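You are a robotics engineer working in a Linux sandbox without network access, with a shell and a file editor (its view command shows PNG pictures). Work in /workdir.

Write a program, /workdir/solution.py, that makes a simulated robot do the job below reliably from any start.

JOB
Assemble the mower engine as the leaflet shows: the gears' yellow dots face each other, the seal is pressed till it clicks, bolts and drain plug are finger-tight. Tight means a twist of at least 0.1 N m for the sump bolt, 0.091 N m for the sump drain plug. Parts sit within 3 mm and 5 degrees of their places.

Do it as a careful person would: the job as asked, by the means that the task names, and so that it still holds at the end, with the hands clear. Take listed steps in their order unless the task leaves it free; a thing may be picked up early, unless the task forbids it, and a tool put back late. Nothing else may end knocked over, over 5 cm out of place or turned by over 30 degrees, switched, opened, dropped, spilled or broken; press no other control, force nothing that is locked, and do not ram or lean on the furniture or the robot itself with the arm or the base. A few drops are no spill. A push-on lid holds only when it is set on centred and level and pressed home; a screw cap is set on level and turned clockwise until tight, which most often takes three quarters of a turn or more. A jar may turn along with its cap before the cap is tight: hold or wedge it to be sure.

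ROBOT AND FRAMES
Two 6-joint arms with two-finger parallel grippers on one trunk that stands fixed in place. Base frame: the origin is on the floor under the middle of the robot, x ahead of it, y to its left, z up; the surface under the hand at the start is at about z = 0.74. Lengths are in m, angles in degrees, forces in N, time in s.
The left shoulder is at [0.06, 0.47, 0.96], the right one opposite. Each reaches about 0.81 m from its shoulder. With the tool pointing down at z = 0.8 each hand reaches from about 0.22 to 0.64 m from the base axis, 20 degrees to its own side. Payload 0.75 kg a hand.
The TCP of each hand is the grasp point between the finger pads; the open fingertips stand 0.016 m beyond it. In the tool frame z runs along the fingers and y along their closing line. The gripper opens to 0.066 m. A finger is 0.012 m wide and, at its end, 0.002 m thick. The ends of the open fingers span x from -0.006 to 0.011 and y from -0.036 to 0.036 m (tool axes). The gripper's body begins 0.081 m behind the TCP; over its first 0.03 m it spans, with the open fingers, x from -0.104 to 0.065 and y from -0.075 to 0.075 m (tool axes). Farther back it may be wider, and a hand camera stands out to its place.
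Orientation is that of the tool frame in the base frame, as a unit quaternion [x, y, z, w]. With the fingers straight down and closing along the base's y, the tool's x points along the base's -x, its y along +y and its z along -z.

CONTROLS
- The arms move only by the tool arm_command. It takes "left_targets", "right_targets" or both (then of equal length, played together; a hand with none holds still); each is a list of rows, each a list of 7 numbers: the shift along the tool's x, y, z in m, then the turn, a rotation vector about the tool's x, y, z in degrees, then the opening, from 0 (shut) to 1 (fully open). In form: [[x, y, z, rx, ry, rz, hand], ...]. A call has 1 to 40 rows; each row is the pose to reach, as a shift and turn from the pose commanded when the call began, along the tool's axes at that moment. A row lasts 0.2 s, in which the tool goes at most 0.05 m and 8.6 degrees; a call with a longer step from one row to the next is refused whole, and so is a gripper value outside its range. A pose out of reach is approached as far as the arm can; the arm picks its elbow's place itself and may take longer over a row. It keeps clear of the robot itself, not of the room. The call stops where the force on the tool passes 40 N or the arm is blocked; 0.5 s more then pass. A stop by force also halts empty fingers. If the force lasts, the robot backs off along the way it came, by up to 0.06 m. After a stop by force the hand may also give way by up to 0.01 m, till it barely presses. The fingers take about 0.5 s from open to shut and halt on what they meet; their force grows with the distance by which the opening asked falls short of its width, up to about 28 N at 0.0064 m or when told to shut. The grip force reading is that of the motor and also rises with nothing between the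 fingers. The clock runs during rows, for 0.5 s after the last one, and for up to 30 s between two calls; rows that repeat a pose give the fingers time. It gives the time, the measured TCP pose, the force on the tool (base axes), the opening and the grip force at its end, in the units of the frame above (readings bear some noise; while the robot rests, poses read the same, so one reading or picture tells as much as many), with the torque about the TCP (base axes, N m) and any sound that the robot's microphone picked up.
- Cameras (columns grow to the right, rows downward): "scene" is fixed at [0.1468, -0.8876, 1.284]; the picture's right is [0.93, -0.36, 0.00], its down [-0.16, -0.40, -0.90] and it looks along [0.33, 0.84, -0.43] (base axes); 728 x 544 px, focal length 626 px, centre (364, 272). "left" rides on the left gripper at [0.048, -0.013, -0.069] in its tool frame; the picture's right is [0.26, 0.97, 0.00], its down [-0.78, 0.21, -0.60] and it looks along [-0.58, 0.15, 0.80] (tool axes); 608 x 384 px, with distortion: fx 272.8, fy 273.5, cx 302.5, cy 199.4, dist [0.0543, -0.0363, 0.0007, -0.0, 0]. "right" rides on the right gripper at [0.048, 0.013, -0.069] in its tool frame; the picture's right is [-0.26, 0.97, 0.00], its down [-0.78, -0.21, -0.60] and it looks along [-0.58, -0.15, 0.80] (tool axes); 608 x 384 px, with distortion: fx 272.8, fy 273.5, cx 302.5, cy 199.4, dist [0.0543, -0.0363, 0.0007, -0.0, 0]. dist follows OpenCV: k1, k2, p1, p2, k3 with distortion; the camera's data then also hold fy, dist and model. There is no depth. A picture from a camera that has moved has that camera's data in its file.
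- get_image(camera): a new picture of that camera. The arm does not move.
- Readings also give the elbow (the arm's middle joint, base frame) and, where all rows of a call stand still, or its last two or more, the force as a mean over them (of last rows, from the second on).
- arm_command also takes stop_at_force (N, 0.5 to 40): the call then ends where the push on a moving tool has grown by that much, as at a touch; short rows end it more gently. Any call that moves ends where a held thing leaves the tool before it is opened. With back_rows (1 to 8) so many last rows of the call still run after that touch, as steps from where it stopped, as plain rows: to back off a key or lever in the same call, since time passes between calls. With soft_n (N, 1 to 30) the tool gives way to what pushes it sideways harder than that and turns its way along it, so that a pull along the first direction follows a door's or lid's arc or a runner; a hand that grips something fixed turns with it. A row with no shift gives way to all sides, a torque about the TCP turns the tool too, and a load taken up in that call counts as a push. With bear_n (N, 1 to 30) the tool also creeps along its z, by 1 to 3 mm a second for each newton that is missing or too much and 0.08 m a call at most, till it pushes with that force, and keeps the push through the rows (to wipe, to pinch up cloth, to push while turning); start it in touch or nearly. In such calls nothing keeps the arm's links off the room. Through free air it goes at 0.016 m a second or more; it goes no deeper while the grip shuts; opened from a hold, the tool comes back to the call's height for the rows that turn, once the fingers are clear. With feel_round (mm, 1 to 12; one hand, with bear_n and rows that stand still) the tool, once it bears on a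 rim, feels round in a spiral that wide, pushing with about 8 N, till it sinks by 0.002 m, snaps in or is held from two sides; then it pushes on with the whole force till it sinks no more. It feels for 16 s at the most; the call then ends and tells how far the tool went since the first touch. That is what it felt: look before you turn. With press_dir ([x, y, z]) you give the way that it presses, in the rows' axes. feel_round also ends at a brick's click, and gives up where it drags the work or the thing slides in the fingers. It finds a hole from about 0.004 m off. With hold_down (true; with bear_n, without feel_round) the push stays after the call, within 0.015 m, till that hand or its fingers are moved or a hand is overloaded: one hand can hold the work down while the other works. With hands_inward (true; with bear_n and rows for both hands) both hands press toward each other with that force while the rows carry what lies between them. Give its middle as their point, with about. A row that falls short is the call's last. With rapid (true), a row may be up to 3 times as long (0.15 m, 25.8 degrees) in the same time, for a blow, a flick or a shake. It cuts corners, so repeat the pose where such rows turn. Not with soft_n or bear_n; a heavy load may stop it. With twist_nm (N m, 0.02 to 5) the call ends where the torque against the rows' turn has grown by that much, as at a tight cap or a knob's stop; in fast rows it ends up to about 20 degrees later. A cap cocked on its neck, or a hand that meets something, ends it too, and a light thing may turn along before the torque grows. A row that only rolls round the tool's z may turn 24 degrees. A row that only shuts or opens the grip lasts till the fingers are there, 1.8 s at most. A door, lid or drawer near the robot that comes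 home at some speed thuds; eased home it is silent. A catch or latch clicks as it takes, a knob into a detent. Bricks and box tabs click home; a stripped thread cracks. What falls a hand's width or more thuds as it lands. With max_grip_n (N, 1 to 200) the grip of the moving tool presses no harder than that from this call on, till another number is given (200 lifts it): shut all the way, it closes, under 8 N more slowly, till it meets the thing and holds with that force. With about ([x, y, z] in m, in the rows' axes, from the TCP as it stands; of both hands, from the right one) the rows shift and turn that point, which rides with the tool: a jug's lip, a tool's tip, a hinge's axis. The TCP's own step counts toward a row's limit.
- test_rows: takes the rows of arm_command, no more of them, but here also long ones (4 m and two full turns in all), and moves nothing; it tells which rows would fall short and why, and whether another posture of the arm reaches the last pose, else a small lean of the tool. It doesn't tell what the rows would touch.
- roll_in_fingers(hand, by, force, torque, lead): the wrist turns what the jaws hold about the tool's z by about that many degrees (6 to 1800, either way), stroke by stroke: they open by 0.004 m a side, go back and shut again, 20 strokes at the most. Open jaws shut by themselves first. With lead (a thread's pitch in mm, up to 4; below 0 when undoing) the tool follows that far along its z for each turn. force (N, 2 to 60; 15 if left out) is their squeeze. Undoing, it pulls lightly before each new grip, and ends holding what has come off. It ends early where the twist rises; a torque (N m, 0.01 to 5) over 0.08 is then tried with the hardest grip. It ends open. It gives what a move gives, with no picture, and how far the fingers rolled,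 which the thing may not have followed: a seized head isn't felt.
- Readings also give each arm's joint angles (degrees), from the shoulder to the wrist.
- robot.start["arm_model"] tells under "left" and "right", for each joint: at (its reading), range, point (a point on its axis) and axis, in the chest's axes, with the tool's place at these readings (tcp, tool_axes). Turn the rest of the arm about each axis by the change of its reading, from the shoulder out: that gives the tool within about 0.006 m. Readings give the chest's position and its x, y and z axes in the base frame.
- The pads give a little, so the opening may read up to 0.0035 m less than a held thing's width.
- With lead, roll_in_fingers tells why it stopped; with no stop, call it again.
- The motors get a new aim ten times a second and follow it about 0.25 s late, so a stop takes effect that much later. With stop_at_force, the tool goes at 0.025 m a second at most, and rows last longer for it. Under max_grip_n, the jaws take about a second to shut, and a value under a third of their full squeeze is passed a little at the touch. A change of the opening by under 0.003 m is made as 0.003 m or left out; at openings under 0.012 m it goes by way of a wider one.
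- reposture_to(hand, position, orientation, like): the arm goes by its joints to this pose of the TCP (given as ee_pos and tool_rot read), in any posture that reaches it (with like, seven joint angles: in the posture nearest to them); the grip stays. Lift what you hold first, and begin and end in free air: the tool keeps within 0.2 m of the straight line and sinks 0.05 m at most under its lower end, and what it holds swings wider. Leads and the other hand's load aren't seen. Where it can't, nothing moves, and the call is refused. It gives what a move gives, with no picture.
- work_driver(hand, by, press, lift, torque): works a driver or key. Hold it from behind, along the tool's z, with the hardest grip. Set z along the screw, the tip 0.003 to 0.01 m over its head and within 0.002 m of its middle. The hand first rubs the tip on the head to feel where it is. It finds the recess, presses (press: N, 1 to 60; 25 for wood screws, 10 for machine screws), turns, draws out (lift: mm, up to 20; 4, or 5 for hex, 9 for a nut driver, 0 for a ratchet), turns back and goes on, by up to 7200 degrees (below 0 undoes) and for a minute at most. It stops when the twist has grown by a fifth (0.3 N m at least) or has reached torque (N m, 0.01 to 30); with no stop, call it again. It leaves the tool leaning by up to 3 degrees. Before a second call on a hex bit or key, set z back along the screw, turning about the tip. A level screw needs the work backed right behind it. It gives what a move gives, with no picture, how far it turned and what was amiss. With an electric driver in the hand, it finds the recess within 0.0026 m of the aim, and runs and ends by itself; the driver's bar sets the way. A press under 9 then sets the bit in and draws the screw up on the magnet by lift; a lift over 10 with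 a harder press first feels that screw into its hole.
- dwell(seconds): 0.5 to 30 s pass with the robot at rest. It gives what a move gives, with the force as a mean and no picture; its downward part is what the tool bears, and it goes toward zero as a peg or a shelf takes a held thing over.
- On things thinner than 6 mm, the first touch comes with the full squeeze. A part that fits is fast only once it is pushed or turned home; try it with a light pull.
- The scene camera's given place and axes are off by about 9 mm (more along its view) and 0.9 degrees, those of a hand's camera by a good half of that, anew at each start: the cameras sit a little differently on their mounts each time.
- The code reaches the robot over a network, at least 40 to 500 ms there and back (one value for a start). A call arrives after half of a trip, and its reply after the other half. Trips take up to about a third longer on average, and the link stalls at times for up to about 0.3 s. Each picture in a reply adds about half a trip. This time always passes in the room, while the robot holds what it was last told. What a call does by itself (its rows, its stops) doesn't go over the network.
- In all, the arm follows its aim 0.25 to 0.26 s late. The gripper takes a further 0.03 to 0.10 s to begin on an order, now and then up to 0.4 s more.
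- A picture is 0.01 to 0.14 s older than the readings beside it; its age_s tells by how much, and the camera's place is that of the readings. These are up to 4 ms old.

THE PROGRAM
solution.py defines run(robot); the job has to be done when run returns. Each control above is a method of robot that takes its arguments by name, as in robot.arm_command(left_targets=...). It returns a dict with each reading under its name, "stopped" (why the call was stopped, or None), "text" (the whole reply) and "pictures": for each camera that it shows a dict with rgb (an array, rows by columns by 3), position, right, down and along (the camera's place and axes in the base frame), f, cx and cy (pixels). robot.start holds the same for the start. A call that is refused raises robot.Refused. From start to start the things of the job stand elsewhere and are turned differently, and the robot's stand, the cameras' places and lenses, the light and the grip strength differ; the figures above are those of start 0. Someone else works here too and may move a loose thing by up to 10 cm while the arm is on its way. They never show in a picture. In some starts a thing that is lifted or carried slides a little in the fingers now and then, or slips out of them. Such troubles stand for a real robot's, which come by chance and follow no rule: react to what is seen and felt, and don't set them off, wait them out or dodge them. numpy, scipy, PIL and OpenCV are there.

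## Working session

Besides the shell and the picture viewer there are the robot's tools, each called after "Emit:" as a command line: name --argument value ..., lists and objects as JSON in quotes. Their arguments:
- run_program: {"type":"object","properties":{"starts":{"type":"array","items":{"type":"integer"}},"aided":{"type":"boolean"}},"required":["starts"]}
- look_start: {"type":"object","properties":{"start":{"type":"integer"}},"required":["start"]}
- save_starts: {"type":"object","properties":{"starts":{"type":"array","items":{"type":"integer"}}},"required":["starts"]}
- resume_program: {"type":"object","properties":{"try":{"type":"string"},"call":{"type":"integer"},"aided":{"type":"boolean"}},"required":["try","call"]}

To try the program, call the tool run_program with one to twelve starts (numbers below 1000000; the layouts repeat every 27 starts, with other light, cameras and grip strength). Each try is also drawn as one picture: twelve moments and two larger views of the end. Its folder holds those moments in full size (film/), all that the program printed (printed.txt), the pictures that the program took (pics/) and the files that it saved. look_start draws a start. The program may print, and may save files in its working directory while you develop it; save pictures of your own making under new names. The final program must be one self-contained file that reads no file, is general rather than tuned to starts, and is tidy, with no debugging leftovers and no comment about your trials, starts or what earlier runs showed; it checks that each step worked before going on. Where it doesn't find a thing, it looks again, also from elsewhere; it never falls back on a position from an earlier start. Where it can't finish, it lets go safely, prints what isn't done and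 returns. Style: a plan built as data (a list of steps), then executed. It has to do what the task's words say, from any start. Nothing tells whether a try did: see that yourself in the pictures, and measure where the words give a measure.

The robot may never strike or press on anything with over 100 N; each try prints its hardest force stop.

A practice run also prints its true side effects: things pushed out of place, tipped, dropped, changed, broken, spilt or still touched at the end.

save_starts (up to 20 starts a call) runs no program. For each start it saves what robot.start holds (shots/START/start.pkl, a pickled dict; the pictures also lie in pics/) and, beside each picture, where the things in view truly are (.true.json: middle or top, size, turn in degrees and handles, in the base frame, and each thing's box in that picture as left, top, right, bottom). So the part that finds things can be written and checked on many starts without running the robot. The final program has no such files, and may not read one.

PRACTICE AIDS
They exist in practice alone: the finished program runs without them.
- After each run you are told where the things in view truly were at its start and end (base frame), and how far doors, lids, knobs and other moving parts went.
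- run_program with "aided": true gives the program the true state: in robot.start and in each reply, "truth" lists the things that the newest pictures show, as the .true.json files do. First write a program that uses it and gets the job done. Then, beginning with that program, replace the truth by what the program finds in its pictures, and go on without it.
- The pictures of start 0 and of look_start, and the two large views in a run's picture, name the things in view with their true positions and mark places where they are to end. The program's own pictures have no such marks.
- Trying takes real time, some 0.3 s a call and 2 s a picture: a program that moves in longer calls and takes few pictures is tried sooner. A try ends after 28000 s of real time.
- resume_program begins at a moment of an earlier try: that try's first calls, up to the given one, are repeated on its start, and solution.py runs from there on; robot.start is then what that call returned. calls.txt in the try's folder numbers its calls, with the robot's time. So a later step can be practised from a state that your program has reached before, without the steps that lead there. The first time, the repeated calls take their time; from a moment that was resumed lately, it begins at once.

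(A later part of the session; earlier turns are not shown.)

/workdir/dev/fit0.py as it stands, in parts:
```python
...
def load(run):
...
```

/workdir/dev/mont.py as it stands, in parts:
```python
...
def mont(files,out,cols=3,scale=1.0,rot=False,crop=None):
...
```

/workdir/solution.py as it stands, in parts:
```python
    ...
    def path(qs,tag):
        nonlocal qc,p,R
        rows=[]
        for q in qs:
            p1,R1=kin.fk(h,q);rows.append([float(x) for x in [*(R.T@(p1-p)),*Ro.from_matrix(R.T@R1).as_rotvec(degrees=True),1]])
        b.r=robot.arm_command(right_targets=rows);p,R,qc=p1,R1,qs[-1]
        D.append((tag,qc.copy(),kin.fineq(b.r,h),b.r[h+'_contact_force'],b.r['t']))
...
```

```bash
cd /workdir; cat dev/src/a_base.py; cat dev/src/b_camera.py
```

```text
"""Assembles the bottom end of a mower engine as its leaflet shows.

The robot first calibrates both arms on the grain of the bench and maps the parts by fitting
edge models to its hand cameras' pictures. Then it works through PLAN. Each part is looked at
again before it is taken, measured in the fingers, set in and checked on its seat.

Lengths are in metres and angles in radians, but for the shapes, which are drawn in millimetres.
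Poses are 4 x 4 matrices in the robot's base frame.
"""
import itertools
from collections import namedtuple

import cv2
import numpy as np
from scipy.spatial.transform import Rotation

MM = 1e-3
DEG = np.pi / 180
BENCH = 0.74
UP = np.array([0.0, 0.0, 1.0])


class Trouble(Exception):
    """A step did not go as it should."""


# ---------------------------------------------------------------------------- geometry

def rot_x(a):
    c, s = np.cos(a), np.sin(a)
    return np.array([[1, 0, 0], [0, c, -s], [0, s, c]])


def rot_y(a):
    c, s = np.cos(a), np.sin(a)
    return np.array([[c, 0, s], [0, 1, 0], [-s, 0, c]])


def rot_z(a):
    c, s = np.cos(a), np.sin(a)
    return np.array([[c, -s, 0], [s, c, 0], [0, 0, 1]])


def rot(vector):
    return cv2.Rodrigues(np.asarray(vector, float))[0]


def rotvec(matrix):
    return Rotation.from_matrix(matrix).as_rotvec()


def pose(position=(0, 0, 0), rotation=None):
    T = np.eye(4)
    T[:3, 3] = position
    if rotation is not None:
        T[:3, :3] = rotation
    return T


def inverse(T):
    return pose(-T[:3, :3].T @ T[:3, 3], T[:3, :3].T)


def carry(T, points):
    return np.asarray(points) @ T[:3, :3].T + T[:3, 3]


def shifted(T, by):
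    return pose(T[:3, 3] + by, T[:3, :3])


def nudged(T, step):
    """T moved by step[:3] and turned about its own origin by step[3:], in base axes."""
    return pose(T[:3, 3] + step[:3], rot(step[3:]) @ T[:3, :3])


def turned(T, rotation, point):
    """T turned about a point."""
    return pose(point + rotation @ (T[:3, 3] - point), rotation @ T[:3, :3])


def gap(A, B):
    """The nudge that takes A to B."""
    return np.r_[B[:3, 3] - A[:3, 3], rotvec(B[:3, :3] @ A[:3, :3].T)]


def norm(v):
    return np.linalg.norm(v, axis=-1)


def unit(v):
    return v / np.maximum(norm(v), 1e-12)[..., None]


def wrap(a, period=2 * np.pi):
    return (a + period / 2) % period - period / 2


def bearing(v):
    return np.arctan2(v[1], v[0])


def level(a):
    return np.array([np.cos(a), np.sin(a), 0.0])


def lean(T):
    return np.arccos(np.clip(T[2, 2], -1, 1))


def righting(axis, to=UP):
    """The smallest rotation that takes axis to another direction."""
    normal = np.cross(axis, to)
    return rot(unit(normal) * np.arctan2(norm(normal), axis @ to))


def tool_axes(heading, pitch=0.0):
    """Fingers down, the camera facing along heading, the tips swung that way by pitch."""
    return rot_z(heading) @ rot_y(-pitch) @ np.diag([-1.0, 1.0, -1.0])


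# ---------------------------------------------------------------------------- kinematics

class Chain:
    """The six joints of one arm: waist, shoulder, elbow, forearm roll, wrist, tool roll."""

    UPPER, BEND, FORE, HAND = np.hypot(0.3, 0.06), np.arctan2(0.06, 0.3), 0.3, 0.1997
    FLANGE = np.array([[0.0, 0, 1], [0, 1, 0], [-1, 0, 0]])
    LOW = np.array([-170, -95, 24, -150, 10, -168]) * DEG
    HIGH = np.array([170, 67, 165, 150, 120, 168]) * DEG

    def __init__(self, side, shoulder):
        self.side, self.shoulder = side, shoulder

    def links(self, q):
        """The tool's pose, and each joint's axis and a point on it."""
        s = self.side
        waist = rot_z(s * q[0])
        elbow = self.shoulder + (waist @ rot_y(q[1] + self.BEND))[:, 2] * self.UPPER
        fore = waist @ rot_y(q[1] + q[2] - np.pi / 2)
        wrist = elbow + fore[:, 0] * self.FORE
        rolled = fore @ rot_x(s * q[3])
        hand = rolled @ rot_y(q[4]) @ rot_x(s * q[5])
        axes = np.array([s * UP, waist[:, 1], waist[:, 1], s * fore[:, 0], rolled[:, 1], s * hand[:, 0]])
        points = np.array([self.shoulder, self.shoulder, elbow, wrist, wrist, wrist])
        return pose(wrist + hand[:, 0] * self.HAND, hand @ self.FLANGE), axes, points

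    def forward(self, q):
        return self.links(q)[0]

    def jacobian(self, q, point=None):
        T, axes, points = self.links(q)
        return np.vstack([np.cross(axes, (T[:3, 3] if point is None else point) - points).T, axes.T])

    def weight(self, q):
        """The torque of the arm's own weight on each joint."""
        T, axes, points = self.links(q)
        torque = np.zeros(6)
        for mass, centre, joints in ((0.8, (points[1] + points[2]) / 2, 2), (0.6, (points[2] + points[3]) / 2, 3),
                                     (0.7, carry(T, [-0.01, 0, -0.12]), 6)):
            arm = centre - points
            torque[:joints] += (9.81 * mass * (axes[:, 1] * arm[:, 0] - axes[:, 0] * arm[:, 1]))[:joints]
        return torque

    def backward(self, T):
        """The joint angles for a pose, elbow up; None out of reach."""
        w = T[:3, 3] - T[:3, 2] * self.HAND - self.shoulder
        d = norm(w)
        if not 0.1 < d < self.UPPER + self.FORE:
            return None
        heading = bearing(w)
        at_shoulder = np.arccos((self.UPPER ** 2 + d * d - self.FORE ** 2) / (2 * self.UPPER * d))
        at_elbow = np.arccos((self.UPPER ** 2 + self.FORE ** 2 - d * d) / (2 * self.UPPER * self.FORE))
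        shoulder = np.arctan2(norm(w[:2]), w[2]) - at_shoulder - self.BEND
        elbow = np.pi - at_elbow + self.BEND
        M = (rot_z(heading) @ rot_y(shoulder + elbow - np.pi / 2)).T @ T[:3, :3] @ self.FLANGE.T
        return np.array([self.side * heading, shoulder, elbow, self.side * np.arctan2(M[1, 0], -M[2, 0]),
                         np.arccos(np.clip(M[0, 0], -1, 1)), self.side * np.arctan2(M[0, 1], M[0, 2])])

    def allows(self, q):
        return q is not None and bool(np.all(q > self.LOW) and np.all(q < self.HIGH))

    def from_reply(self, reply, hand):
        """Joint angles that fit all of a reply's rounded readings best."""
        q = np.array(reply[hand + '_joint angles'])[[0, 1, 3, 4, 5, 6]] * DEG
        read = pose(reply[hand + '_ee_pos'], Rotation.from_quat(reply[hand + '_tool_rot']).as_matrix())
        T, _, points = self.links(q)
        at_elbow = self.jacobian(q, points[2])[:3] * [1, 1, 0, 0, 0, 0]
        scale = np.repeat([1e4, 8e2], 3)
        A = np.vstack([self.jacobian(q) * scale[:, None], at_elbow * 1e4, np.eye(6) * 1.6e3])
        b = np.r_[gap(T, read) * scale, (reply[hand + '_elbow'] - points[2]) * 1e4, np.zeros(6)]
        return q + np.linalg.lstsq(A, b, rcond=None)[0]


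# ---------------------------------------------------------------------------- cameras

class View:
    """A picture with its camera's lens and pose."""

    def __init__(self, picture):
        self.rgb = np.ascontiguousarray(picture['rgb'], np.uint8)
        u, _, vt = np.linalg.svd(np.c_[picture['right'], picture['down'], picture['along']])
        self.T = pose(picture['position'], u @ vt)
        self.focal = np.array([picture['f'], picture.get('fy', picture['f'])], float)
        self.centre = np.array([picture['cx'], picture['cy']], float) - 0.5
        self.dist = np.array(picture.get('dist', np.zeros(5)), float)
        self.arm = self.q = self.tool = self.width = self.hidden = None

    @property
    def eye(self):
        return self.T[:3, 3]

    def project(self, points):
        c = (points - self.eye) @ self.T[:3, :3]
        z = np.maximum(c[..., 2], 1e-4)
        x, y = np.clip(c[..., 0] / z, -6, 6), np.clip(c[..., 1] / z, -6, 6)
        k1, k2, p1, p2, _ = self.dist
        r2 = np.minimum(x * x + y * y, 2.2)
        k = 1 + r2 * (k1 + k2 * r2)
        return np.stack([x * k + 2 * p1 * x * y + p2 * (r2 + 2 * x * x),
                         y * k + 2 * p2 * x * y + p1 * (r2 + 2 * y * y)], -1) * self.focal + self.centre

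    def sees(self, uv, margin=2):
        """Which pixels lie in the picture and clear of the fingers."""
        rows, cols = self.rgb.shape[:2]
        u, v = uv[..., 0], uv[..., 1]
        inside = (u > margin) & (v > margin) & (u < cols - 1 - margin) & (v < rows - 1 - margin)
        if self.hidden is not None:
            inside &= self.hidden[np.clip(v + 0.5, 0, rows - 1).astype(int), np.clip(u + 0.5, 0, cols - 1).astype(int)] == 0
        return inside

    def plan_view(self, corner, shape, cell, height=BENCH):
        """The picture laid on a level plane, rows along x and columns along y, and where it is valid."""
        grid = np.empty((*shape, 3), np.float32)
        grid[..., 0] = (corner[0] + np.arange(shape[0]) * cell)[:, None]
        grid[..., 1] = (corner[1] + np.arange(shape[1]) * cell)[None]
        grid[..., 2] = height
        uv = self.project(grid).astype(np.float32)
        return cv2.remap(self.rgb, uv[..., 0], uv[..., 1], cv2.INTER_LINEAR), self.sees(uv)


def sample(image, uv):
    """The image's values at subpixel places."""
    flat = np.asarray(uv, np.float32).reshape(-1, 2)
    count = len(flat)
    flat = np.vstack([flat, np.zeros((-count % 512 if count else 512, 2), np.float32)]).reshape(-1, 512, 2)
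    values = cv2.remap(image, flat, None, cv2.INTER_LINEAR, borderMode=cv2.BORDER_REPLICATE)
    return values.reshape(-1, *image.shape[2:])[:count].reshape(*uv.shape[:-1], *image.shape[2:])


def chroma(rgb):
    """Log ratios of red to green and of green to blue."""
    log = np.log(np.asarray(rgb, np.float32) + 4)
    return np.stack([log[..., 0] - log[..., 1], log[..., 1] - log[..., 2]], -1)


# ---------------------------------------------------------------------------- calibration

def wood_chroma(views):
    """The colour of the bench as one camera renders it."""
    seen = [chroma(top[valid]) for top, valid in (v.plan_view((0.32, -0.25), (70, 150), 4 * MM) for v in views)]
    seen = np.vstack(seen)
    return np.median(seen[seen[:, 0] > np.median(seen[:, 0])], axis=0)


def grain_marks(view, wood):
    """Marks in the bench's grain: rough places, rays in the camera's frame and descriptors."""
    cell, size = 0.8 * MM, 720
    corner = view.eye[:2] + view.T[:2, 2] * 0.1 - cell * size / 2
    top, valid = view.plan_view(corner, (size, size), cell)
    woody = valid & (chroma(cv2.blur(top, (5, 5)))[..., 0] > wood[0] - 0.17)
    weight = woody.astype(np.float32)
    grey = np.log(cv2.cvtColor(top, cv2.COLOR_RGB2GRAY).astype(np.float32) + 8)
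    grey = (grey - cv2.blur(grey * weight, (41, 41)) / (cv2.blur(weight, (41, 41)) + 1e-3)) * weight
    grey = np.clip(128 + 350 * grey, 0, 255).astype(np.uint8)
    sift = cv2.SIFT_create(1200, contrastThreshold=0.015, edgeThreshold=8)
    inner = (cv2.blur(weight, (13, 13)) > 0.93).astype(np.uint8)
    marks = list({k.pt: k for k in sift.detect(grey, inner)}.values())
    if len(marks) < 20:
        return None
    for k in marks:
        k.angle = 0
    marks, descriptors = sift.compute(grey, marks)
    places = corner + (np.array([k.pt[::-1] for k in marks]) - 0.25) * cell
    rays = (np.c_[places, np.full(len(places), BENCH)] - view.eye) @ view.T[:3, :3]
    return places.astype(np.float32), rays / rays[:, 2:], descriptors


def match_marks(a, b):
    """The rays to the marks that two pictures share, or None."""
    cost = (a[2] ** 2).sum(1)[:, None] + (b[2] ** 2).sum(1)[None] - 2 * a[2] @ b[2].T
    for axis in (0, 1):
        cost[np.abs(a[0][:, None, axis] - b[0][None, :, axis]) > 0.09] = 1e9
    rows, best = np.arange(len(cost)), cost.argmin(1)
    first = cost[rows, best]
    cost[rows, best] = 1e9
    good = np.flatnonzero((first < 0.62 * cost.min(1)) & (first < 1e8))
    if len(good) < 14:
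        return None
    _, agree = cv2.findHomography(a[0][good] / MM, b[0][best[good]] / MM, cv2.RANSAC, 1.2)
    if agree is None or agree.sum() < 14:
        return None
    good = good[agree[:, 0] > 0]
    good = good[::1 + len(good) // 90]
    return a[1][good], b[1][best[good]]


def on_bench(T, rays, lens):
    """Where rays meet the bench, how that changes with the camera's pose and lens, and a pixel's size there."""
    flat = rays[:, :2]
    bends = np.stack([flat, flat * 0 + [1, 0], flat * 0 + [0, 1], flat * (flat ** 2).sum(1)[:, None]], 2)
    d = np.c_[flat + bends @ lens, rays[:, 2]] @ T[:3, :3].T
    reach = (BENCH - T[2, 3]) / d[:, 2]
    arm = d * reach[:, None]
    slide = np.concatenate([np.broadcast_to(np.eye(2), (len(d), 2, 2)), -(d[:, :2] / d[:, 2:])[..., None]], 2)
    swing = np.cross(arm[:, None], slide)
    by_lens = slide @ T[:3, :2] @ bends * reach[:, None, None]
    pixel = norm(arm) ** 1.5 / np.sqrt(T[2, 3] - BENCH) / 273
    return T[:2, 3] + arm[:, :2], np.concatenate([slide, swing, by_lens], 2), pixel


def calibrate(arms, views, pairs):
    """Fits the arms' joint offsets, camera mounts and lenses so that shared marks fall together.

    Returns the root mean square of what the arms' models leave unexplained in the cameras' places.
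    """
    count, each = len(views), len(Arm.SPREAD)
    spread = np.tile(Arm.SPREAD, len(arms))
    size = 6 * count + len(spread)
    for v in views:
        v.T = v.arm.camera_pose(v.q)
    for loose in (30, 30, 20, 10, 5, 3, 2, 1, 1, 1, 1, 1):
        H, g, left = np.zeros((size, size)), np.zeros(size), []
        own = [6 * count + each * arms.index(v.arm) + np.arange(each) for v in views]
        for (i, j), (rays_i, rays_j) in pairs.items():
            (Xi, Ji, si), (Xj, Jj, sj) = (on_bench(views[k].T, r, views[k].arm.errors[-4:]) for k, r in ((i, rays_i), (j, rays_j)))
            miss, noise = Xi - Xj, 0.4 * np.hypot(si, sj)
            for J, s, k, sign in ((Ji, si, i, 1), (Jj, sj, j, -1)):
                J[:, :, 2] -= sign * miss * (s * s / (si * si + sj * sj) / (views[k].T[2, 3] - BENCH))[:, None]
            w = 1 / np.hypot(noise, norm(miss) / (1.2 * loose))
            J = (np.concatenate([Ji, -Jj], 2) * w[:, None, None]).reshape(-1, 20)
            at = np.r_[6 * i + np.arange(6), own[i][-4:], 6 * j + np.arange(6), own[j][-4:]]
            np.add.at(H, np.ix_(at, at), J.T @ J)
            np.add.at(g, at, J.T @ (miss * w[:, None]).ravel())
        for i, v in enumerate(views):
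            model = v.arm.camera_pose(v.q)
            slope = np.array([gap(model, v.arm.camera_pose(v.q, v.arm.errors + 1e-4 * e)) for e in np.eye(each)]).T * 1e4
            miss, noise = gap(model, v.T), loose * np.repeat([0.3 * MM, 0.05 * DEG], 3)
            w = 1 / noise / np.sqrt(1 + ((miss / noise) ** 2).sum() / 20)
            J = np.c_[np.eye(6), -slope] * w[:, None]
            at = np.r_[6 * i + np.arange(6), own[i]]
            H[np.ix_(at, at)] += J.T @ J
            g[at] += J.T @ (miss * w)
            left.append(norm(miss[:3]))
        H[6 * count:, 6 * count:] += np.diag(spread ** -2)
        g[6 * count:] += np.concatenate([arm.errors for arm in arms]) / spread ** 2
        step = -np.linalg.solve(H, g)
        for i, v in enumerate(views):
            v.T = nudged(v.T, step[6 * i:6 * i + 6])
        for arm, change in zip(arms, step[6 * count:].reshape(len(arms), -1)):
            arm.errors = arm.errors + change
    return np.sqrt(np.mean(np.square(left)))
```

```bash
cd /workdir; cat dev/t_cal2.py; cat dev/t_cal.py; cat dev/x0.py; cat dev/mont.py; cat solution.py
```

```text
import sys,pickle,time
exec(open('/workdir/dev/src/a_base.py').read());exec(open('/workdir/dev/src/b_camera.py').read())
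np.set_printoptions(precision=2,suppress=True,linewidth=220)
class Arm:
    SPREAD=np.r_[np.array([.7,.5,.7,4,3,2])*DEG,[5*MM]*3,[.5*DEG,.5*DEG,.1*DEG],np.array([.2,.3,.3])*DEG,[3*MM]*3,[.3*DEG]*2,[2*MM]*2,[.3*DEG]*4,[.2*DEG]*6,[.003,.001,.001,.001]]
    def __init__(s,h): s.chain=Chain(-1 if h=='left' else 1,np.array([.06,.47 if h=='left' else -.47,.96]));s.errors=np.zeros(len(s.SPREAD))
    def camera_pose(s,q,e=None):
        e=s.errors if e is None else e
        fl=np.zeros(6);fl[[1,2,4]]=e[12:15]
        s.chain.UPPER=Chain.UPPER+e[20];s.chain.FORE=Chain.FORE+e[21]
        gain=np.zeros(6);gain[[0,1,2,4]]=e[22:26]
        T=s.chain.forward(q+e[:6]+fl*s.chain.weight(q)+gain*(q-np.array([.5,.3,1.2,0,1.3,0]))+e[26:32]*0)@nudged(s.mount,e[6:12]);s.chain.UPPER=Chain.UPPER;s.chain.FORE=Chain.FORE
        return shifted(turned(T,rot([e[18],e[19],0]),s.chain.shoulder),e[15:18])
for st in map(int,sys.argv[1:]):
    L=[e for e in pickle.load(open(f'/workdir/runs/008_start{st}/log.pkl','rb')) if e['tag']=='' and e['cam']!='scene']
    S=pickle.load(open(f'/workdir/shots/{st}/start.pkl','rb'))
    A={h:Arm(h) for h in ('left','right')}
    for h,a in A.items(): a.mount=inverse(a.chain.forward(a.chain.from_reply(S,h)))@View(S['pictures'][h]).T
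    V=[]
    for e in L:
        v=View(e['pic']);v.arm=A[e['cam']];v.q=v.arm.chain.backward(v.T@inverse(v.arm.mount));V.append(v)
    t=time.time();wood={a:wood_chroma([v for v in V if v.arm is a]) for a in A.values()};print(list(wood.values()))
    Mk=[grain_marks(v,wood[v.arm]) for v in V];t1=time.time()
    P={}
    for i,j in itertools.combinations(range(len(V)),2):
        if Mk[i] and Mk[j] and norm(np.median(Mk[i][0],0)-np.median(Mk[j][0],0))<.25:
            m=match_marks(Mk[i],Mk[j])
            if m:P[i,j]=m
    t2=time.time()
    for name,sel in (('all',range(88)),):
        sel=list(sel)
        for a in A.values(): a.errors*=0
        r=calibrate(list(A.values()),[V[i] for i in sel],{(sel.index(i),sel.index(j)):m for (i,j),m in P.items() if i in sel and j in sel})
        print(st,name,'rms',round(r*1e3,2),'t',round(t1-t),round(t2-t1),round(time.time()-t2))
        for a in A.values(): print('   ',a.errors[:6]/DEG,(a.mount[:3,3]+a.errors[6:9])/MM,a.errors[9:15]/DEG,'base',a.errors[15:18]/MM,a.errors[18:20]/DEG,'len',a.errors[20:22]/MM,'gain%',a.errors[22:26]*100,a.errors[-4:]*[100,273,273,100],'\n      res',np.std([gap(v.arm.camera_pose(v.q),v.T) for v in V if v.arm is a],0)/np.repeat([MM,DEG],3))
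import sys,pickle,time
exec(open('/workdir/dev/src/a_base.py').read());exec(open('/workdir/dev/src/b_camera.py').read())
np.set_printoptions(precision=2,suppress=True,linewidth=220)
class Arm:
    SPREAD=np.r_[np.array([.7,.5,.7,4,3,2])*DEG,[5*MM]*3,[.5*DEG,.5*DEG,.1*DEG],np.array([.1,.2,.3])*DEG,[.01,.01,.01,.01]]
    def __init__(s,h): s.chain=Chain(-1 if h=='left' else 1,np.array([.06,.47 if h=='left' else -.47,.96]));s.errors=np.zeros(len(s.SPREAD))
    def camera_pose(s,q,e=None):
        e=s.errors if e is None else e
        fl=np.zeros(6);fl[[1,2,4]]=e[12:15]
        return s.chain.forward(q+e[:6]+fl*s.chain.weight(q))@nudged(s.mount,e[6:12])
for st in map(int,sys.argv[1:]):
    L=[e for e in pickle.load(open(f'/workdir/runs/008_start{st}/log.pkl','rb')) if e['tag']=='' and e['cam']!='scene']
    S=pickle.load(open(f'/workdir/shots/{st}/start.pkl','rb'))
    A={h:Arm(h) for h in ('left','right')}
    for h,a in A.items(): a.mount=inverse(a.chain.forward(a.chain.from_reply(S,h)))@View(S['pictures'][h]).T
    V=[]
    for e in L:
        v=View(e['pic']);v.arm=A[e['cam']];v.q=v.arm.chain.backward(v.T@inverse(v.arm.mount));V.append(v)
    t=time.time();wood={a:wood_chroma([v for v in V if v.arm is a]) for a in A.values()};print(list(wood.values()))
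    Mk=[grain_marks(v,wood[v.arm]) for v in V];t1=time.time()
    P={}
    for i,j in itertools.combinations(range(len(V)),2):
        if Mk[i] and Mk[j] and norm(np.median(Mk[i][0],0)-np.median(Mk[j][0],0))<.25:
            m=match_marks(Mk[i],Mk[j])
            if m:P[i,j]=m
    t2=time.time()
    for name,sel in (('all',range(88)),('a',range(0,88,3)),('b',range(1,88,3))):
        sel=list(sel)
        for a in A.values(): a.errors*=0
        r=calibrate(list(A.values()),[V[i] for i in sel],{(sel.index(i),sel.index(j)):m for (i,j),m in P.items() if i in sel and j in sel})
        print(st,name,'rms',round(r*1e3,2),'t',round(t1-t),round(t2-t1),round(time.time()-t2))
        for a in A.values(): print('   ',a.errors[:6]/DEG,(a.mount[:3,3]+a.errors[6:9])/MM,a.errors[9:15]/DEG,a.errors[15:]*[100,273,273,100])
import numpy as np, os, sys, time, pickle
from scipy.spatial.transform import Rotation as Ro
np.set_printoptions(precision=4, suppress=True, linewidth=200)
SH = {'left': np.array([0.06, 0.47, 0.96]), 'right': np.array([0.06, -0.47, 0.96])}
def down(yaw=0, pitch=0, roll=0):
    return Ro.from_euler('z', yaw, degrees=True).as_matrix() @ Ro.from_euler('y', -pitch, degrees=True).as_matrix() @ np.diag([-1., 1, -1]) @ Ro.from_euler('z', roll, degrees=True).as_matrix()
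def radial(h, p):
    d = np.array(p) - SH[h]; return np.degrees(np.arctan2(d[1], d[0]))
class B:
    def __init__(s, robot):
        s.robot = robot; s.r = robot.start; s.g = {h: min(1,robot.start[h+'_gripper_width']/0.066) for h in SH}; s.log = []
    def pose(s, h):
        return np.array(s.r[h+'_ee_pos']), Ro.from_quat(s.r[h+'_tool_rot']).as_matrix()
    def rel(s, h, d, rv=(0,0,0), g=None, step=0.03, hold=0, **kw):
        if g is not None: s.g[h] = g
        d = np.array(d, float); rv = np.array(rv, float)
        n = int(max(np.linalg.norm(d)/step, np.linalg.norm(rv)/7)) + 1
        rows = [[*(d*(i+1)/n), *(rv*(i+1)/n), s.g[h]] for i in range(n)]
        rows += [rows[-1]]*hold
        s.r = s.robot.arm_command(**{h+'_targets': [[float(x) for x in r] for r in rows]}, **kw)
        return s.r
    def go(s, h, p, R, g=None, n=1, quiet=False, **kw):
        for i in range(n):
            p0, R0 = s.pose(h)
            s.rel(h, R0.T @ (np.array(p) - p0), Ro.from_matrix(R0.T @ R).as_rotvec(degrees=True), g, **kw)
            pp, RR = s.pose(h)
            if not quiet: print(h, 'err', np.round((pp-p)*1000,1), np.round(Ro.from_matrix(RR@R.T).as_rotvec(degrees=True),2), s.r['stopped'], s.r[h+'_joint angles'], s.extra())
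        return s.r
    def extra(s):
        return ' | '.join(l for l in s.r['text'].split('\n') if not l.startswith(('t:', 'left_', 'right_', 'chest', 'left joints', 'right joints')))
    def pic(s, cam, tag=''):
        r = s.robot.get_image(camera=cam); p = r['pictures'][cam]
        s.log.append(dict(tag=tag, cam=cam, pic=p, r={k: v for k, v in s.r.items() if k not in ('pictures',)}, truth=r.get('truth')))
        return p
    def save(s):
        pickle.dump(s.log, open('log.pkl', 'wb'))
import sys,glob
from PIL import Image, ImageDraw
def mont(files,out,cols=3,scale=1.0,rot=False,crop=None):
    ims=[]
    for f in files:
        im=Image.open(f).convert('RGB') if isinstance(f,str) else Image.fromarray(f)
        if crop: im=im.crop(crop)
        if rot: im=im.rotate(180)
        if scale!=1: im=im.resize((int(im.width*scale),int(im.height*scale)),Image.LANCZOS)
        if isinstance(f,str): ImageDraw.Draw(im).text((3,3),f.split('/')[-1],fill=(255,255,0))
        ims.append(im)
    w=max(i.width for i in ims);h=max(i.height for i in ims)
    W=Image.new('RGB',(w*min(cols,len(ims)),h*((len(ims)+cols-1)//cols)))
    for k,im in enumerate(ims): W.paste(im,((k%cols)*w,(k//cols)*h))
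    W.save(out)
if __name__=='__main__':
    mont(sys.argv[4:],sys.argv[1],int(sys.argv[2]),float(sys.argv[3]))
import sys; sys.path.insert(0,'/workdir/dev')
from x0 import *
import kin
def run(robot):
    b = B(robot); rng=np.random.default_rng(1); D=[]
    h,p0='right',[0.48,-0.15,0.86]
    R=down(radial(h,p0),5); p=np.array(p0)
    b.r=robot.reposture_to(hand=h,position=p0,orientation=Ro.from_matrix(R).as_quat().tolist())
    qc=kin.ik(h,p,R);q0=qc.copy()
    def path(qs,tag):
        nonlocal qc,p,R
        rows=[]
        for q in qs:
            p1,R1=kin.fk(h,q);rows.append([float(x) for x in [*(R.T@(p1-p)),*Ro.from_matrix(R.T@R1).as_rotvec(degrees=True),1]])
        b.r=robot.arm_command(right_targets=rows);p,R,qc=p1,R1,qs[-1]
        D.append((tag,qc.copy(),kin.fineq(b.r,h),b.r[h+'_contact_force'],b.r['t']))
    def settle():
        a=np.radians([.6,1.2,1,1,1,1])
        path([q0+a*k for k in (1,1,-.8,-.8,.6,.6,-.45,-.45,.3,.3,-.2,-.2,.1,.1,0,0)],'settle')
    for j in range(6):
        settle()
        for d in [.1]*16+[0]*3+[-.1]*22:
            path([qc+np.radians(d)*np.eye(6)[j]],f'j{j}')
    settle()
    for k in range(40):
        d=np.radians(rng.choice([-1,1],6)*rng.uniform(1.2,2.0,6))-0.5*(qc-q0);s=qc.copy()
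        prof=[(0.5,0.8,0.93,0.98,1),(0.5,1)][k%2]
        path([s+d*t for t in prof],f'a{k%2}');path([qc],f'b{k%2}')
    pickle.dump(D,open('D.pkl','wb'))
```

View /workdir/start0/pics/000_scene.png

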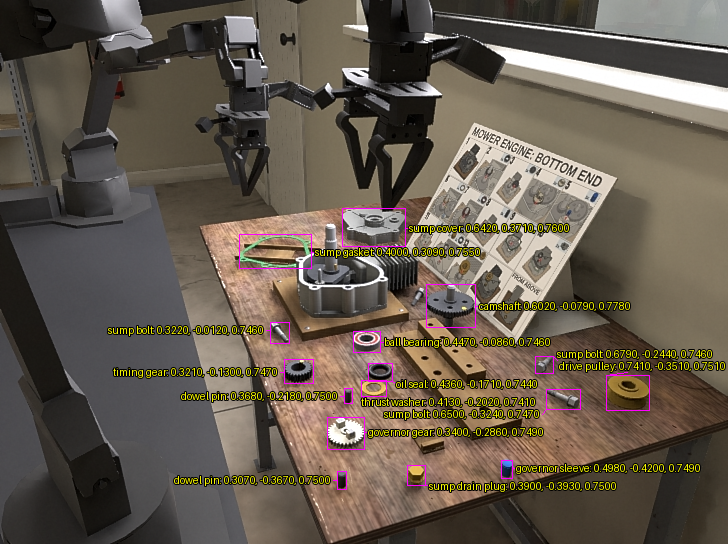

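View /workdir/runs/008_start0/mosaic.png

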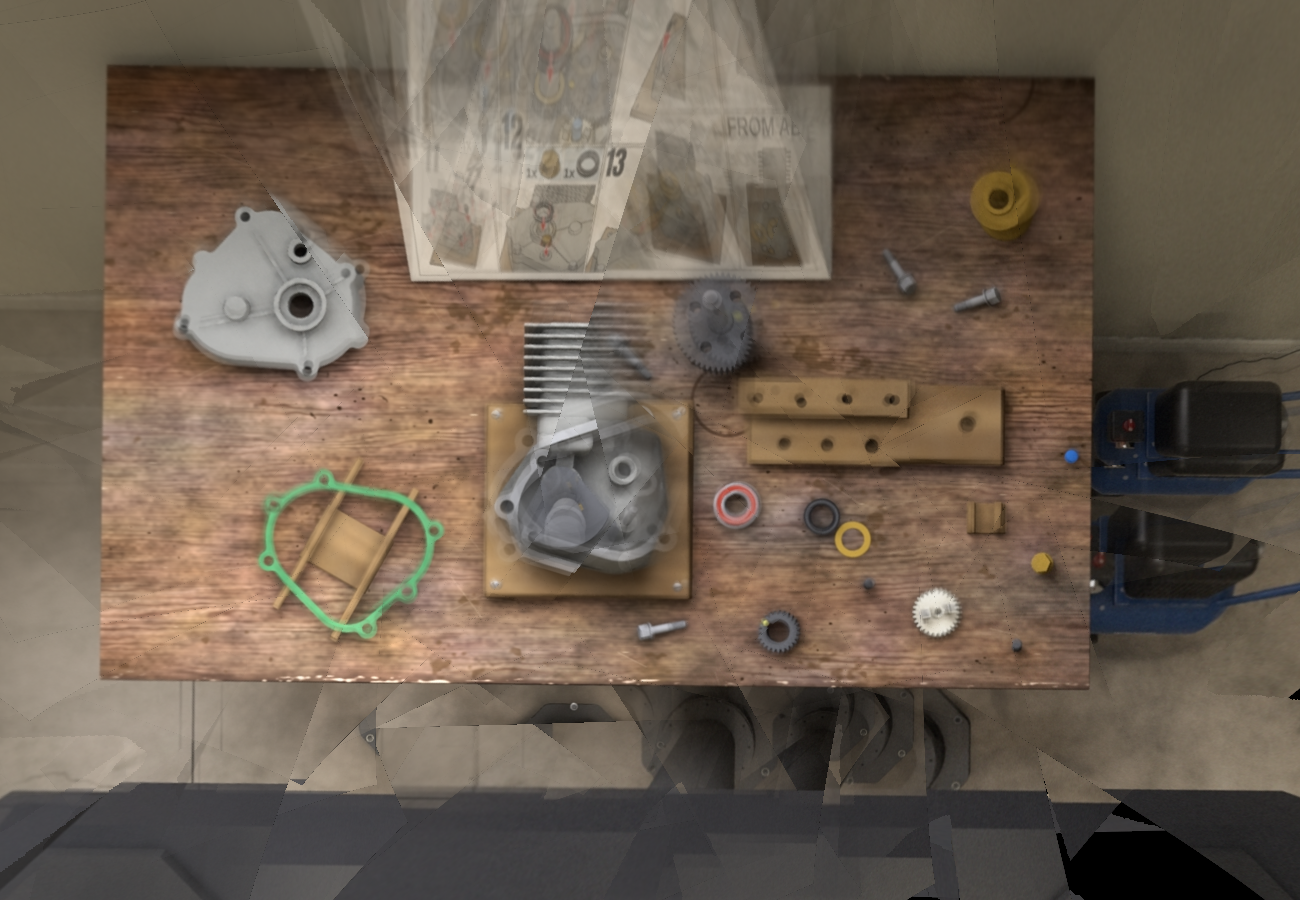

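```bash
cd /workdir; ls runs/006_start0/pics v; cat shots/0/pics/000_scene.true.json | head -c 1500
```

```text
runs/006_start0/pics:
000_left.json
000_left.png
000_right.json
000_right.png
000_scene.json
000_scene.png
002_left.json
002_left.png
004_left.json
004_left.png
007_left.json
007_left.png
009_left.json
009_left.png
011_left.json
011_left.png
013_left.json
013_left.png
017_left.json
017_left.png
019_left.json
019_left.png
021_left.json
021_left.png
024_left.json
024_left.png
029_right.json
029_right.png
031_right.json
031_right.png
033_right.json
033_right.png
035_right.json
035_right.png
038_right.json
038_right.png

v:
a.png
h1.png
leaf0.png
m1.png
m2.png
m3.png
tab0.png
{"time_s": 0.0, "things": [{"name": "timing gear", "centre": [0.321, -0.13, 0.747], "size": [0.038, 0.038, 0.014], "yaw": 56.0, "tilt": 0, "foot_top_z": [0.74, 0.754], "box": [284, 359, 313, 383]}, {"name": "camshaft", "centre": [0.602, -0.079, 0.778], "size": [0.077, 0.077, 0.076], "yaw": 105.0, "tilt": 0, "foot_top_z": [0.74, 0.816], "box": [426, 284, 475, 327]}, {"name": "governor gear", "centre": [0.34, -0.286, 0.749], "size": [0.043, 0.043, 0.019], "yaw": 101.0, "tilt": 0, "foot_top_z": [0.74, 0.759], "box": [327, 417, 364, 449]}, {"name": "governor sleeve", "centre": [0.498, -0.42, 0.749], "size": [0.012, 0.012, 0.018], "yaw": 20.0, "tilt": 0, "foot_top_z": [0.74, 0.758], "box": [501, 460, 512, 478]}, {"name": "thrust washer", "centre": [0.413, -0.202, 0.741], "size": [0.035, 0.035, 0.002], "yaw": 61.0, "tilt": 0, "foot_top_z": [0.74, 0.742], "box": [361, 380, 386, 396]}, {"name": "ball bearing", "centre": [0.447, -0.086, 0.746], "size": [0.042, 0.042, 0.012], "yaw": 23.0, "tilt": 0, "foot_top_z": [0.74, 0.752], "box": [353, 331, 380, 352]}, {"name": "dowel pin", "centre": [0.307, -0.367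, 0.75], "size": [0.01, 0.01, 0.02], "yaw": 51.0, "tilt": 0, "foot_top_z": [0.74, 0.76], "box": [337, 471, 346, 489]}, {"name": "dowel pin", "centre": [0.368, -0.218, 0.75], "size": [0.01, 0.01, 0.02], "yaw": 77.0, "tilt": 0, "foot_top_z": [0.74, 0.76], "box": [344, 388, 352, 403]}, {"name": "sump gasket", "centre": [0.4, 0.309, 0.755], "size": [0.177, 0.149, 0.002], "yaw": -119.0, "tilt
```

```bash
cd /workdir; python -c "
import sys;sys.path.insert(0,'dev')
from mont import mont
import glob
f=sorted(glob.glob('runs/006_start0/pics/0[0-9][0-9]_*.png'))[3:]
print(f)
mont(f[:9],'v/a.png',3,1.0,rot=True)
mont(f[9:],'v/b.png',3,1.0,rot=True)
"
```

```text
['runs/006_start0/pics/002_left.png', 'runs/006_start0/pics/004_left.png', 'runs/006_start0/pics/007_left.png', 'runs/006_start0/pics/009_left.png', 'runs/006_start0/pics/011_left.png', 'runs/006_start0/pics/013_left.png', 'runs/006_start0/pics/017_left.png', 'runs/006_start0/pics/019_left.png', 'runs/006_start0/pics/021_left.png', 'runs/006_start0/pics/024_left.png', 'runs/006_start0/pics/029_right.png', 'runs/006_start0/pics/031_right.png', 'runs/006_start0/pics/033_right.png', 'runs/006_start0/pics/035_right.png', 'runs/006_start0/pics/038_right.png']
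```

View /workdir/v/a.png

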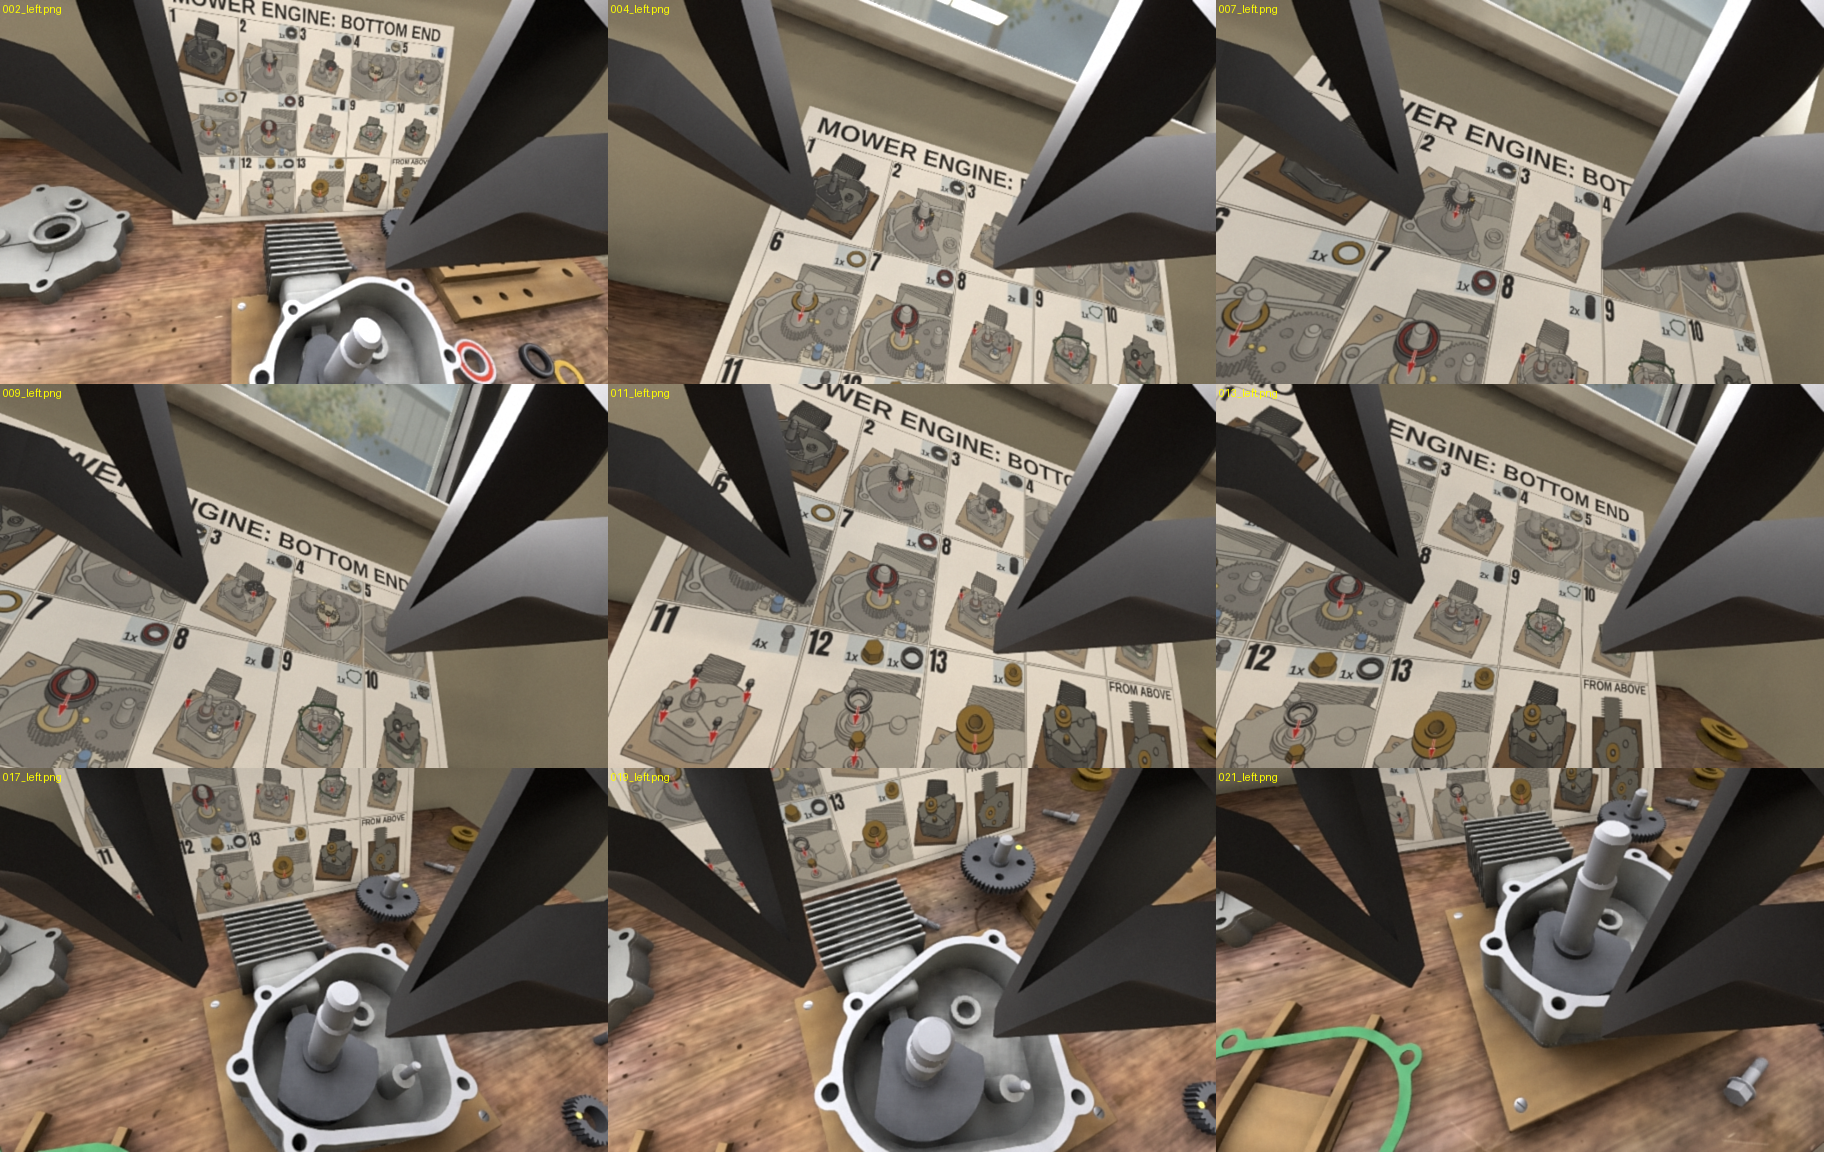

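View /workdir/v/b.png

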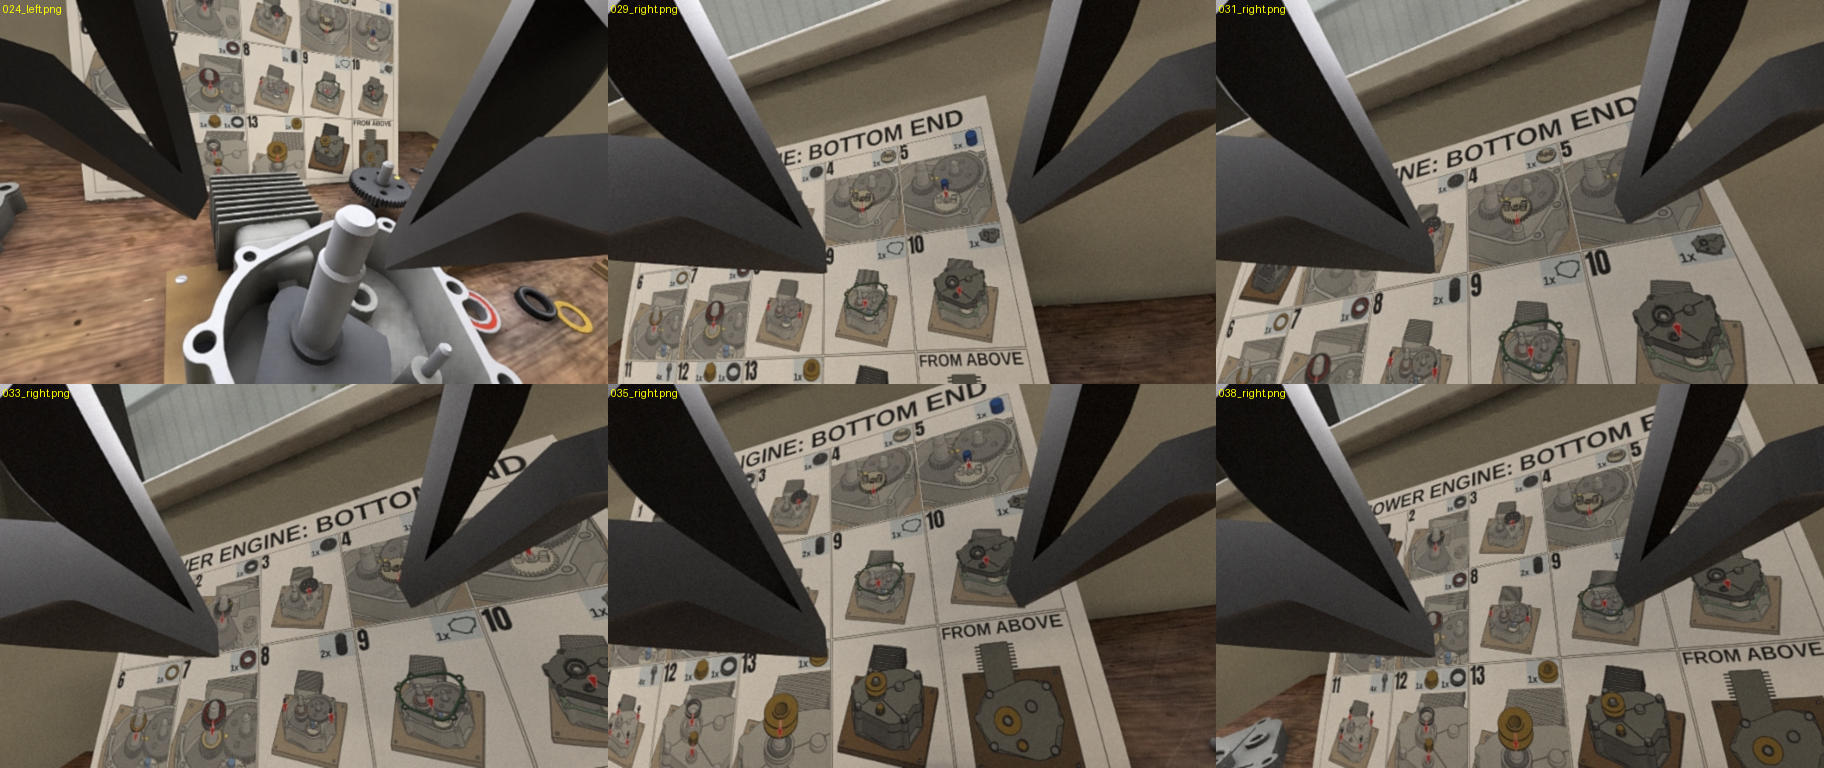

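```bash
cd /workdir; python - <<'E'
import pickle,numpy as np
np.set_printoptions(precision=3,suppress=True,linewidth=200)
for s in range(0,27,2):
    S=pickle.load(open(f'shots/{s}/start.pkl','rb'))
    print(s,S['left_ee_pos'],S['right_ee_pos'],S['chest position'],S['arm_model']['left']['joints'][1]['point'] if 'joints' in S['arm_model']['left'] else '')
print(S['arm_model']['right'])
L=pickle.load(open('runs/008_start0/log.pkl','rb'))
print([(i,e['cam'][0],round(e['r'][e['cam']+'_gripper_width'],4)) for i,e in enumerate(L) if e['tag']=='grip'])
import sys;sys.path.insert(0,'dev')
from mont import mont
mont([f'shots/{s}/pics/000_scene.png' for s in (1,2,3,5,8,9,11,12,14,17,20,25)],'v/a.png',4,0.65)
E
```

```text
0 [0.2878, -0.0105, 1.0149] [0.3568, -0.3529, 1.1009] [0.0, -0.0, 0.9601] 
2 [0.2869, 0.03, 1.0498] [0.2934, -0.1973, 1.0955] [0.0001, -0.0002, 0.96] 
4 [0.2878, 0.0161, 1.0511] [0.4232, -0.4259, 1.0766] [0.0001, 0.0, 0.9602] 
6 [0.3496, 0.039, 1.0148] [0.3417, -0.308, 1.0776] [-0.0001, 0.0001, 0.96] 
8 [0.3271, 0.1336, 1.0485] [0.358, -0.2136, 1.017] [-0.0001, -0.0001, 0.96] 
10 [0.3307, 0.1232, 1.0167] [0.3199, -0.1488, 1.0543] [0.0001, -0.0, 0.96] 
12 [0.2807, 0.0699, 1.0778] [0.2923, -0.1996, 1.1168] [0.0001, -0.0, 0.9601] 
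14 [0.3289, 0.1285, 1.0168] [0.3322, -0.1186, 1.0437] [-0.0, -0.0001, 0.9602] 
16 [0.3384, 0.2461, 1.0868] [0.3445, -0.0727, 1.0156] [0.0, -0.0001, 0.9599] 
18 [0.349, 0.0462, 1.015] [0.3502, -0.2272, 1.0174] [0.0, 0.0001, 0.9601] 
20 [0.3171, 0.2721, 1.1247] [0.2871, -0.0271, 1.0504] [-0.0001, 0.0001, 0.96] 
22 [0.3387, 0.0986, 1.0162] [0.3466, -0.2328, 1.053] [-0.0001, -0.0001, 0.9597] 
24 [0.2945, 0.196, 1.0967] [0.352, -0.0166, 1.015] [0.0003, 0.0001, 0.9601] 
26 [0.3504, 0.0309, 1.015] [0.4369, -0.3078, 1.0396] [0.0, 0.0, 0.96] 
{'at': [23.31, 10.57, 0.0, 80.33, -0.05, 90.06, 23.09], 'range': [[-175.0, 175.0], [-104.0, 70.0], [0.0, 0.0], [2.0, 178.0], [-175.0, 175.0], [-105.0, 126.0], [-175.0, 175.0]], 'point': [[0.06, -0.47, -0.048], [0.06, -0.47, 0.0], [0.06, -0.47, 0.0], [0.1643, -0.4251, 0.284], [0.3479, -0.3459, 0.2809], [0.4398, -0.3064, 0.2793], [0.4382, -0.3071, 0.1746]], 'axis': [[0.0, 0.0, 1.0], [-0.3957, 0.9184, 0.0], [0.0, 0.0, 0.0], [-0.3957, 0.9184, 0.0], [0.9183, 0.3957, -0.0157], [-0.3957, 0.9184, -0.0009], [-0.015, -0.0074, -0.9999]], 'slides': [False, False, False, False, False, False, False], 'tcp': [0.4368, -0.3078, 0.0796], 'tool_axes': [[-0.9999, -0.003, 0.0143], [-0.0031, 1.0, -0.0074], [-0.0142, -0.0074, -0.9999]]}
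[(88, 'l', 0.0499), (89, 'l', 0.033), (90, 'l', 0.017), (91, 'l', 0.0), (180, 'r', 0.0499), (181, 'r', 0.033), (182, 'r', 0.017), (183, 'r', 0.0)]
```

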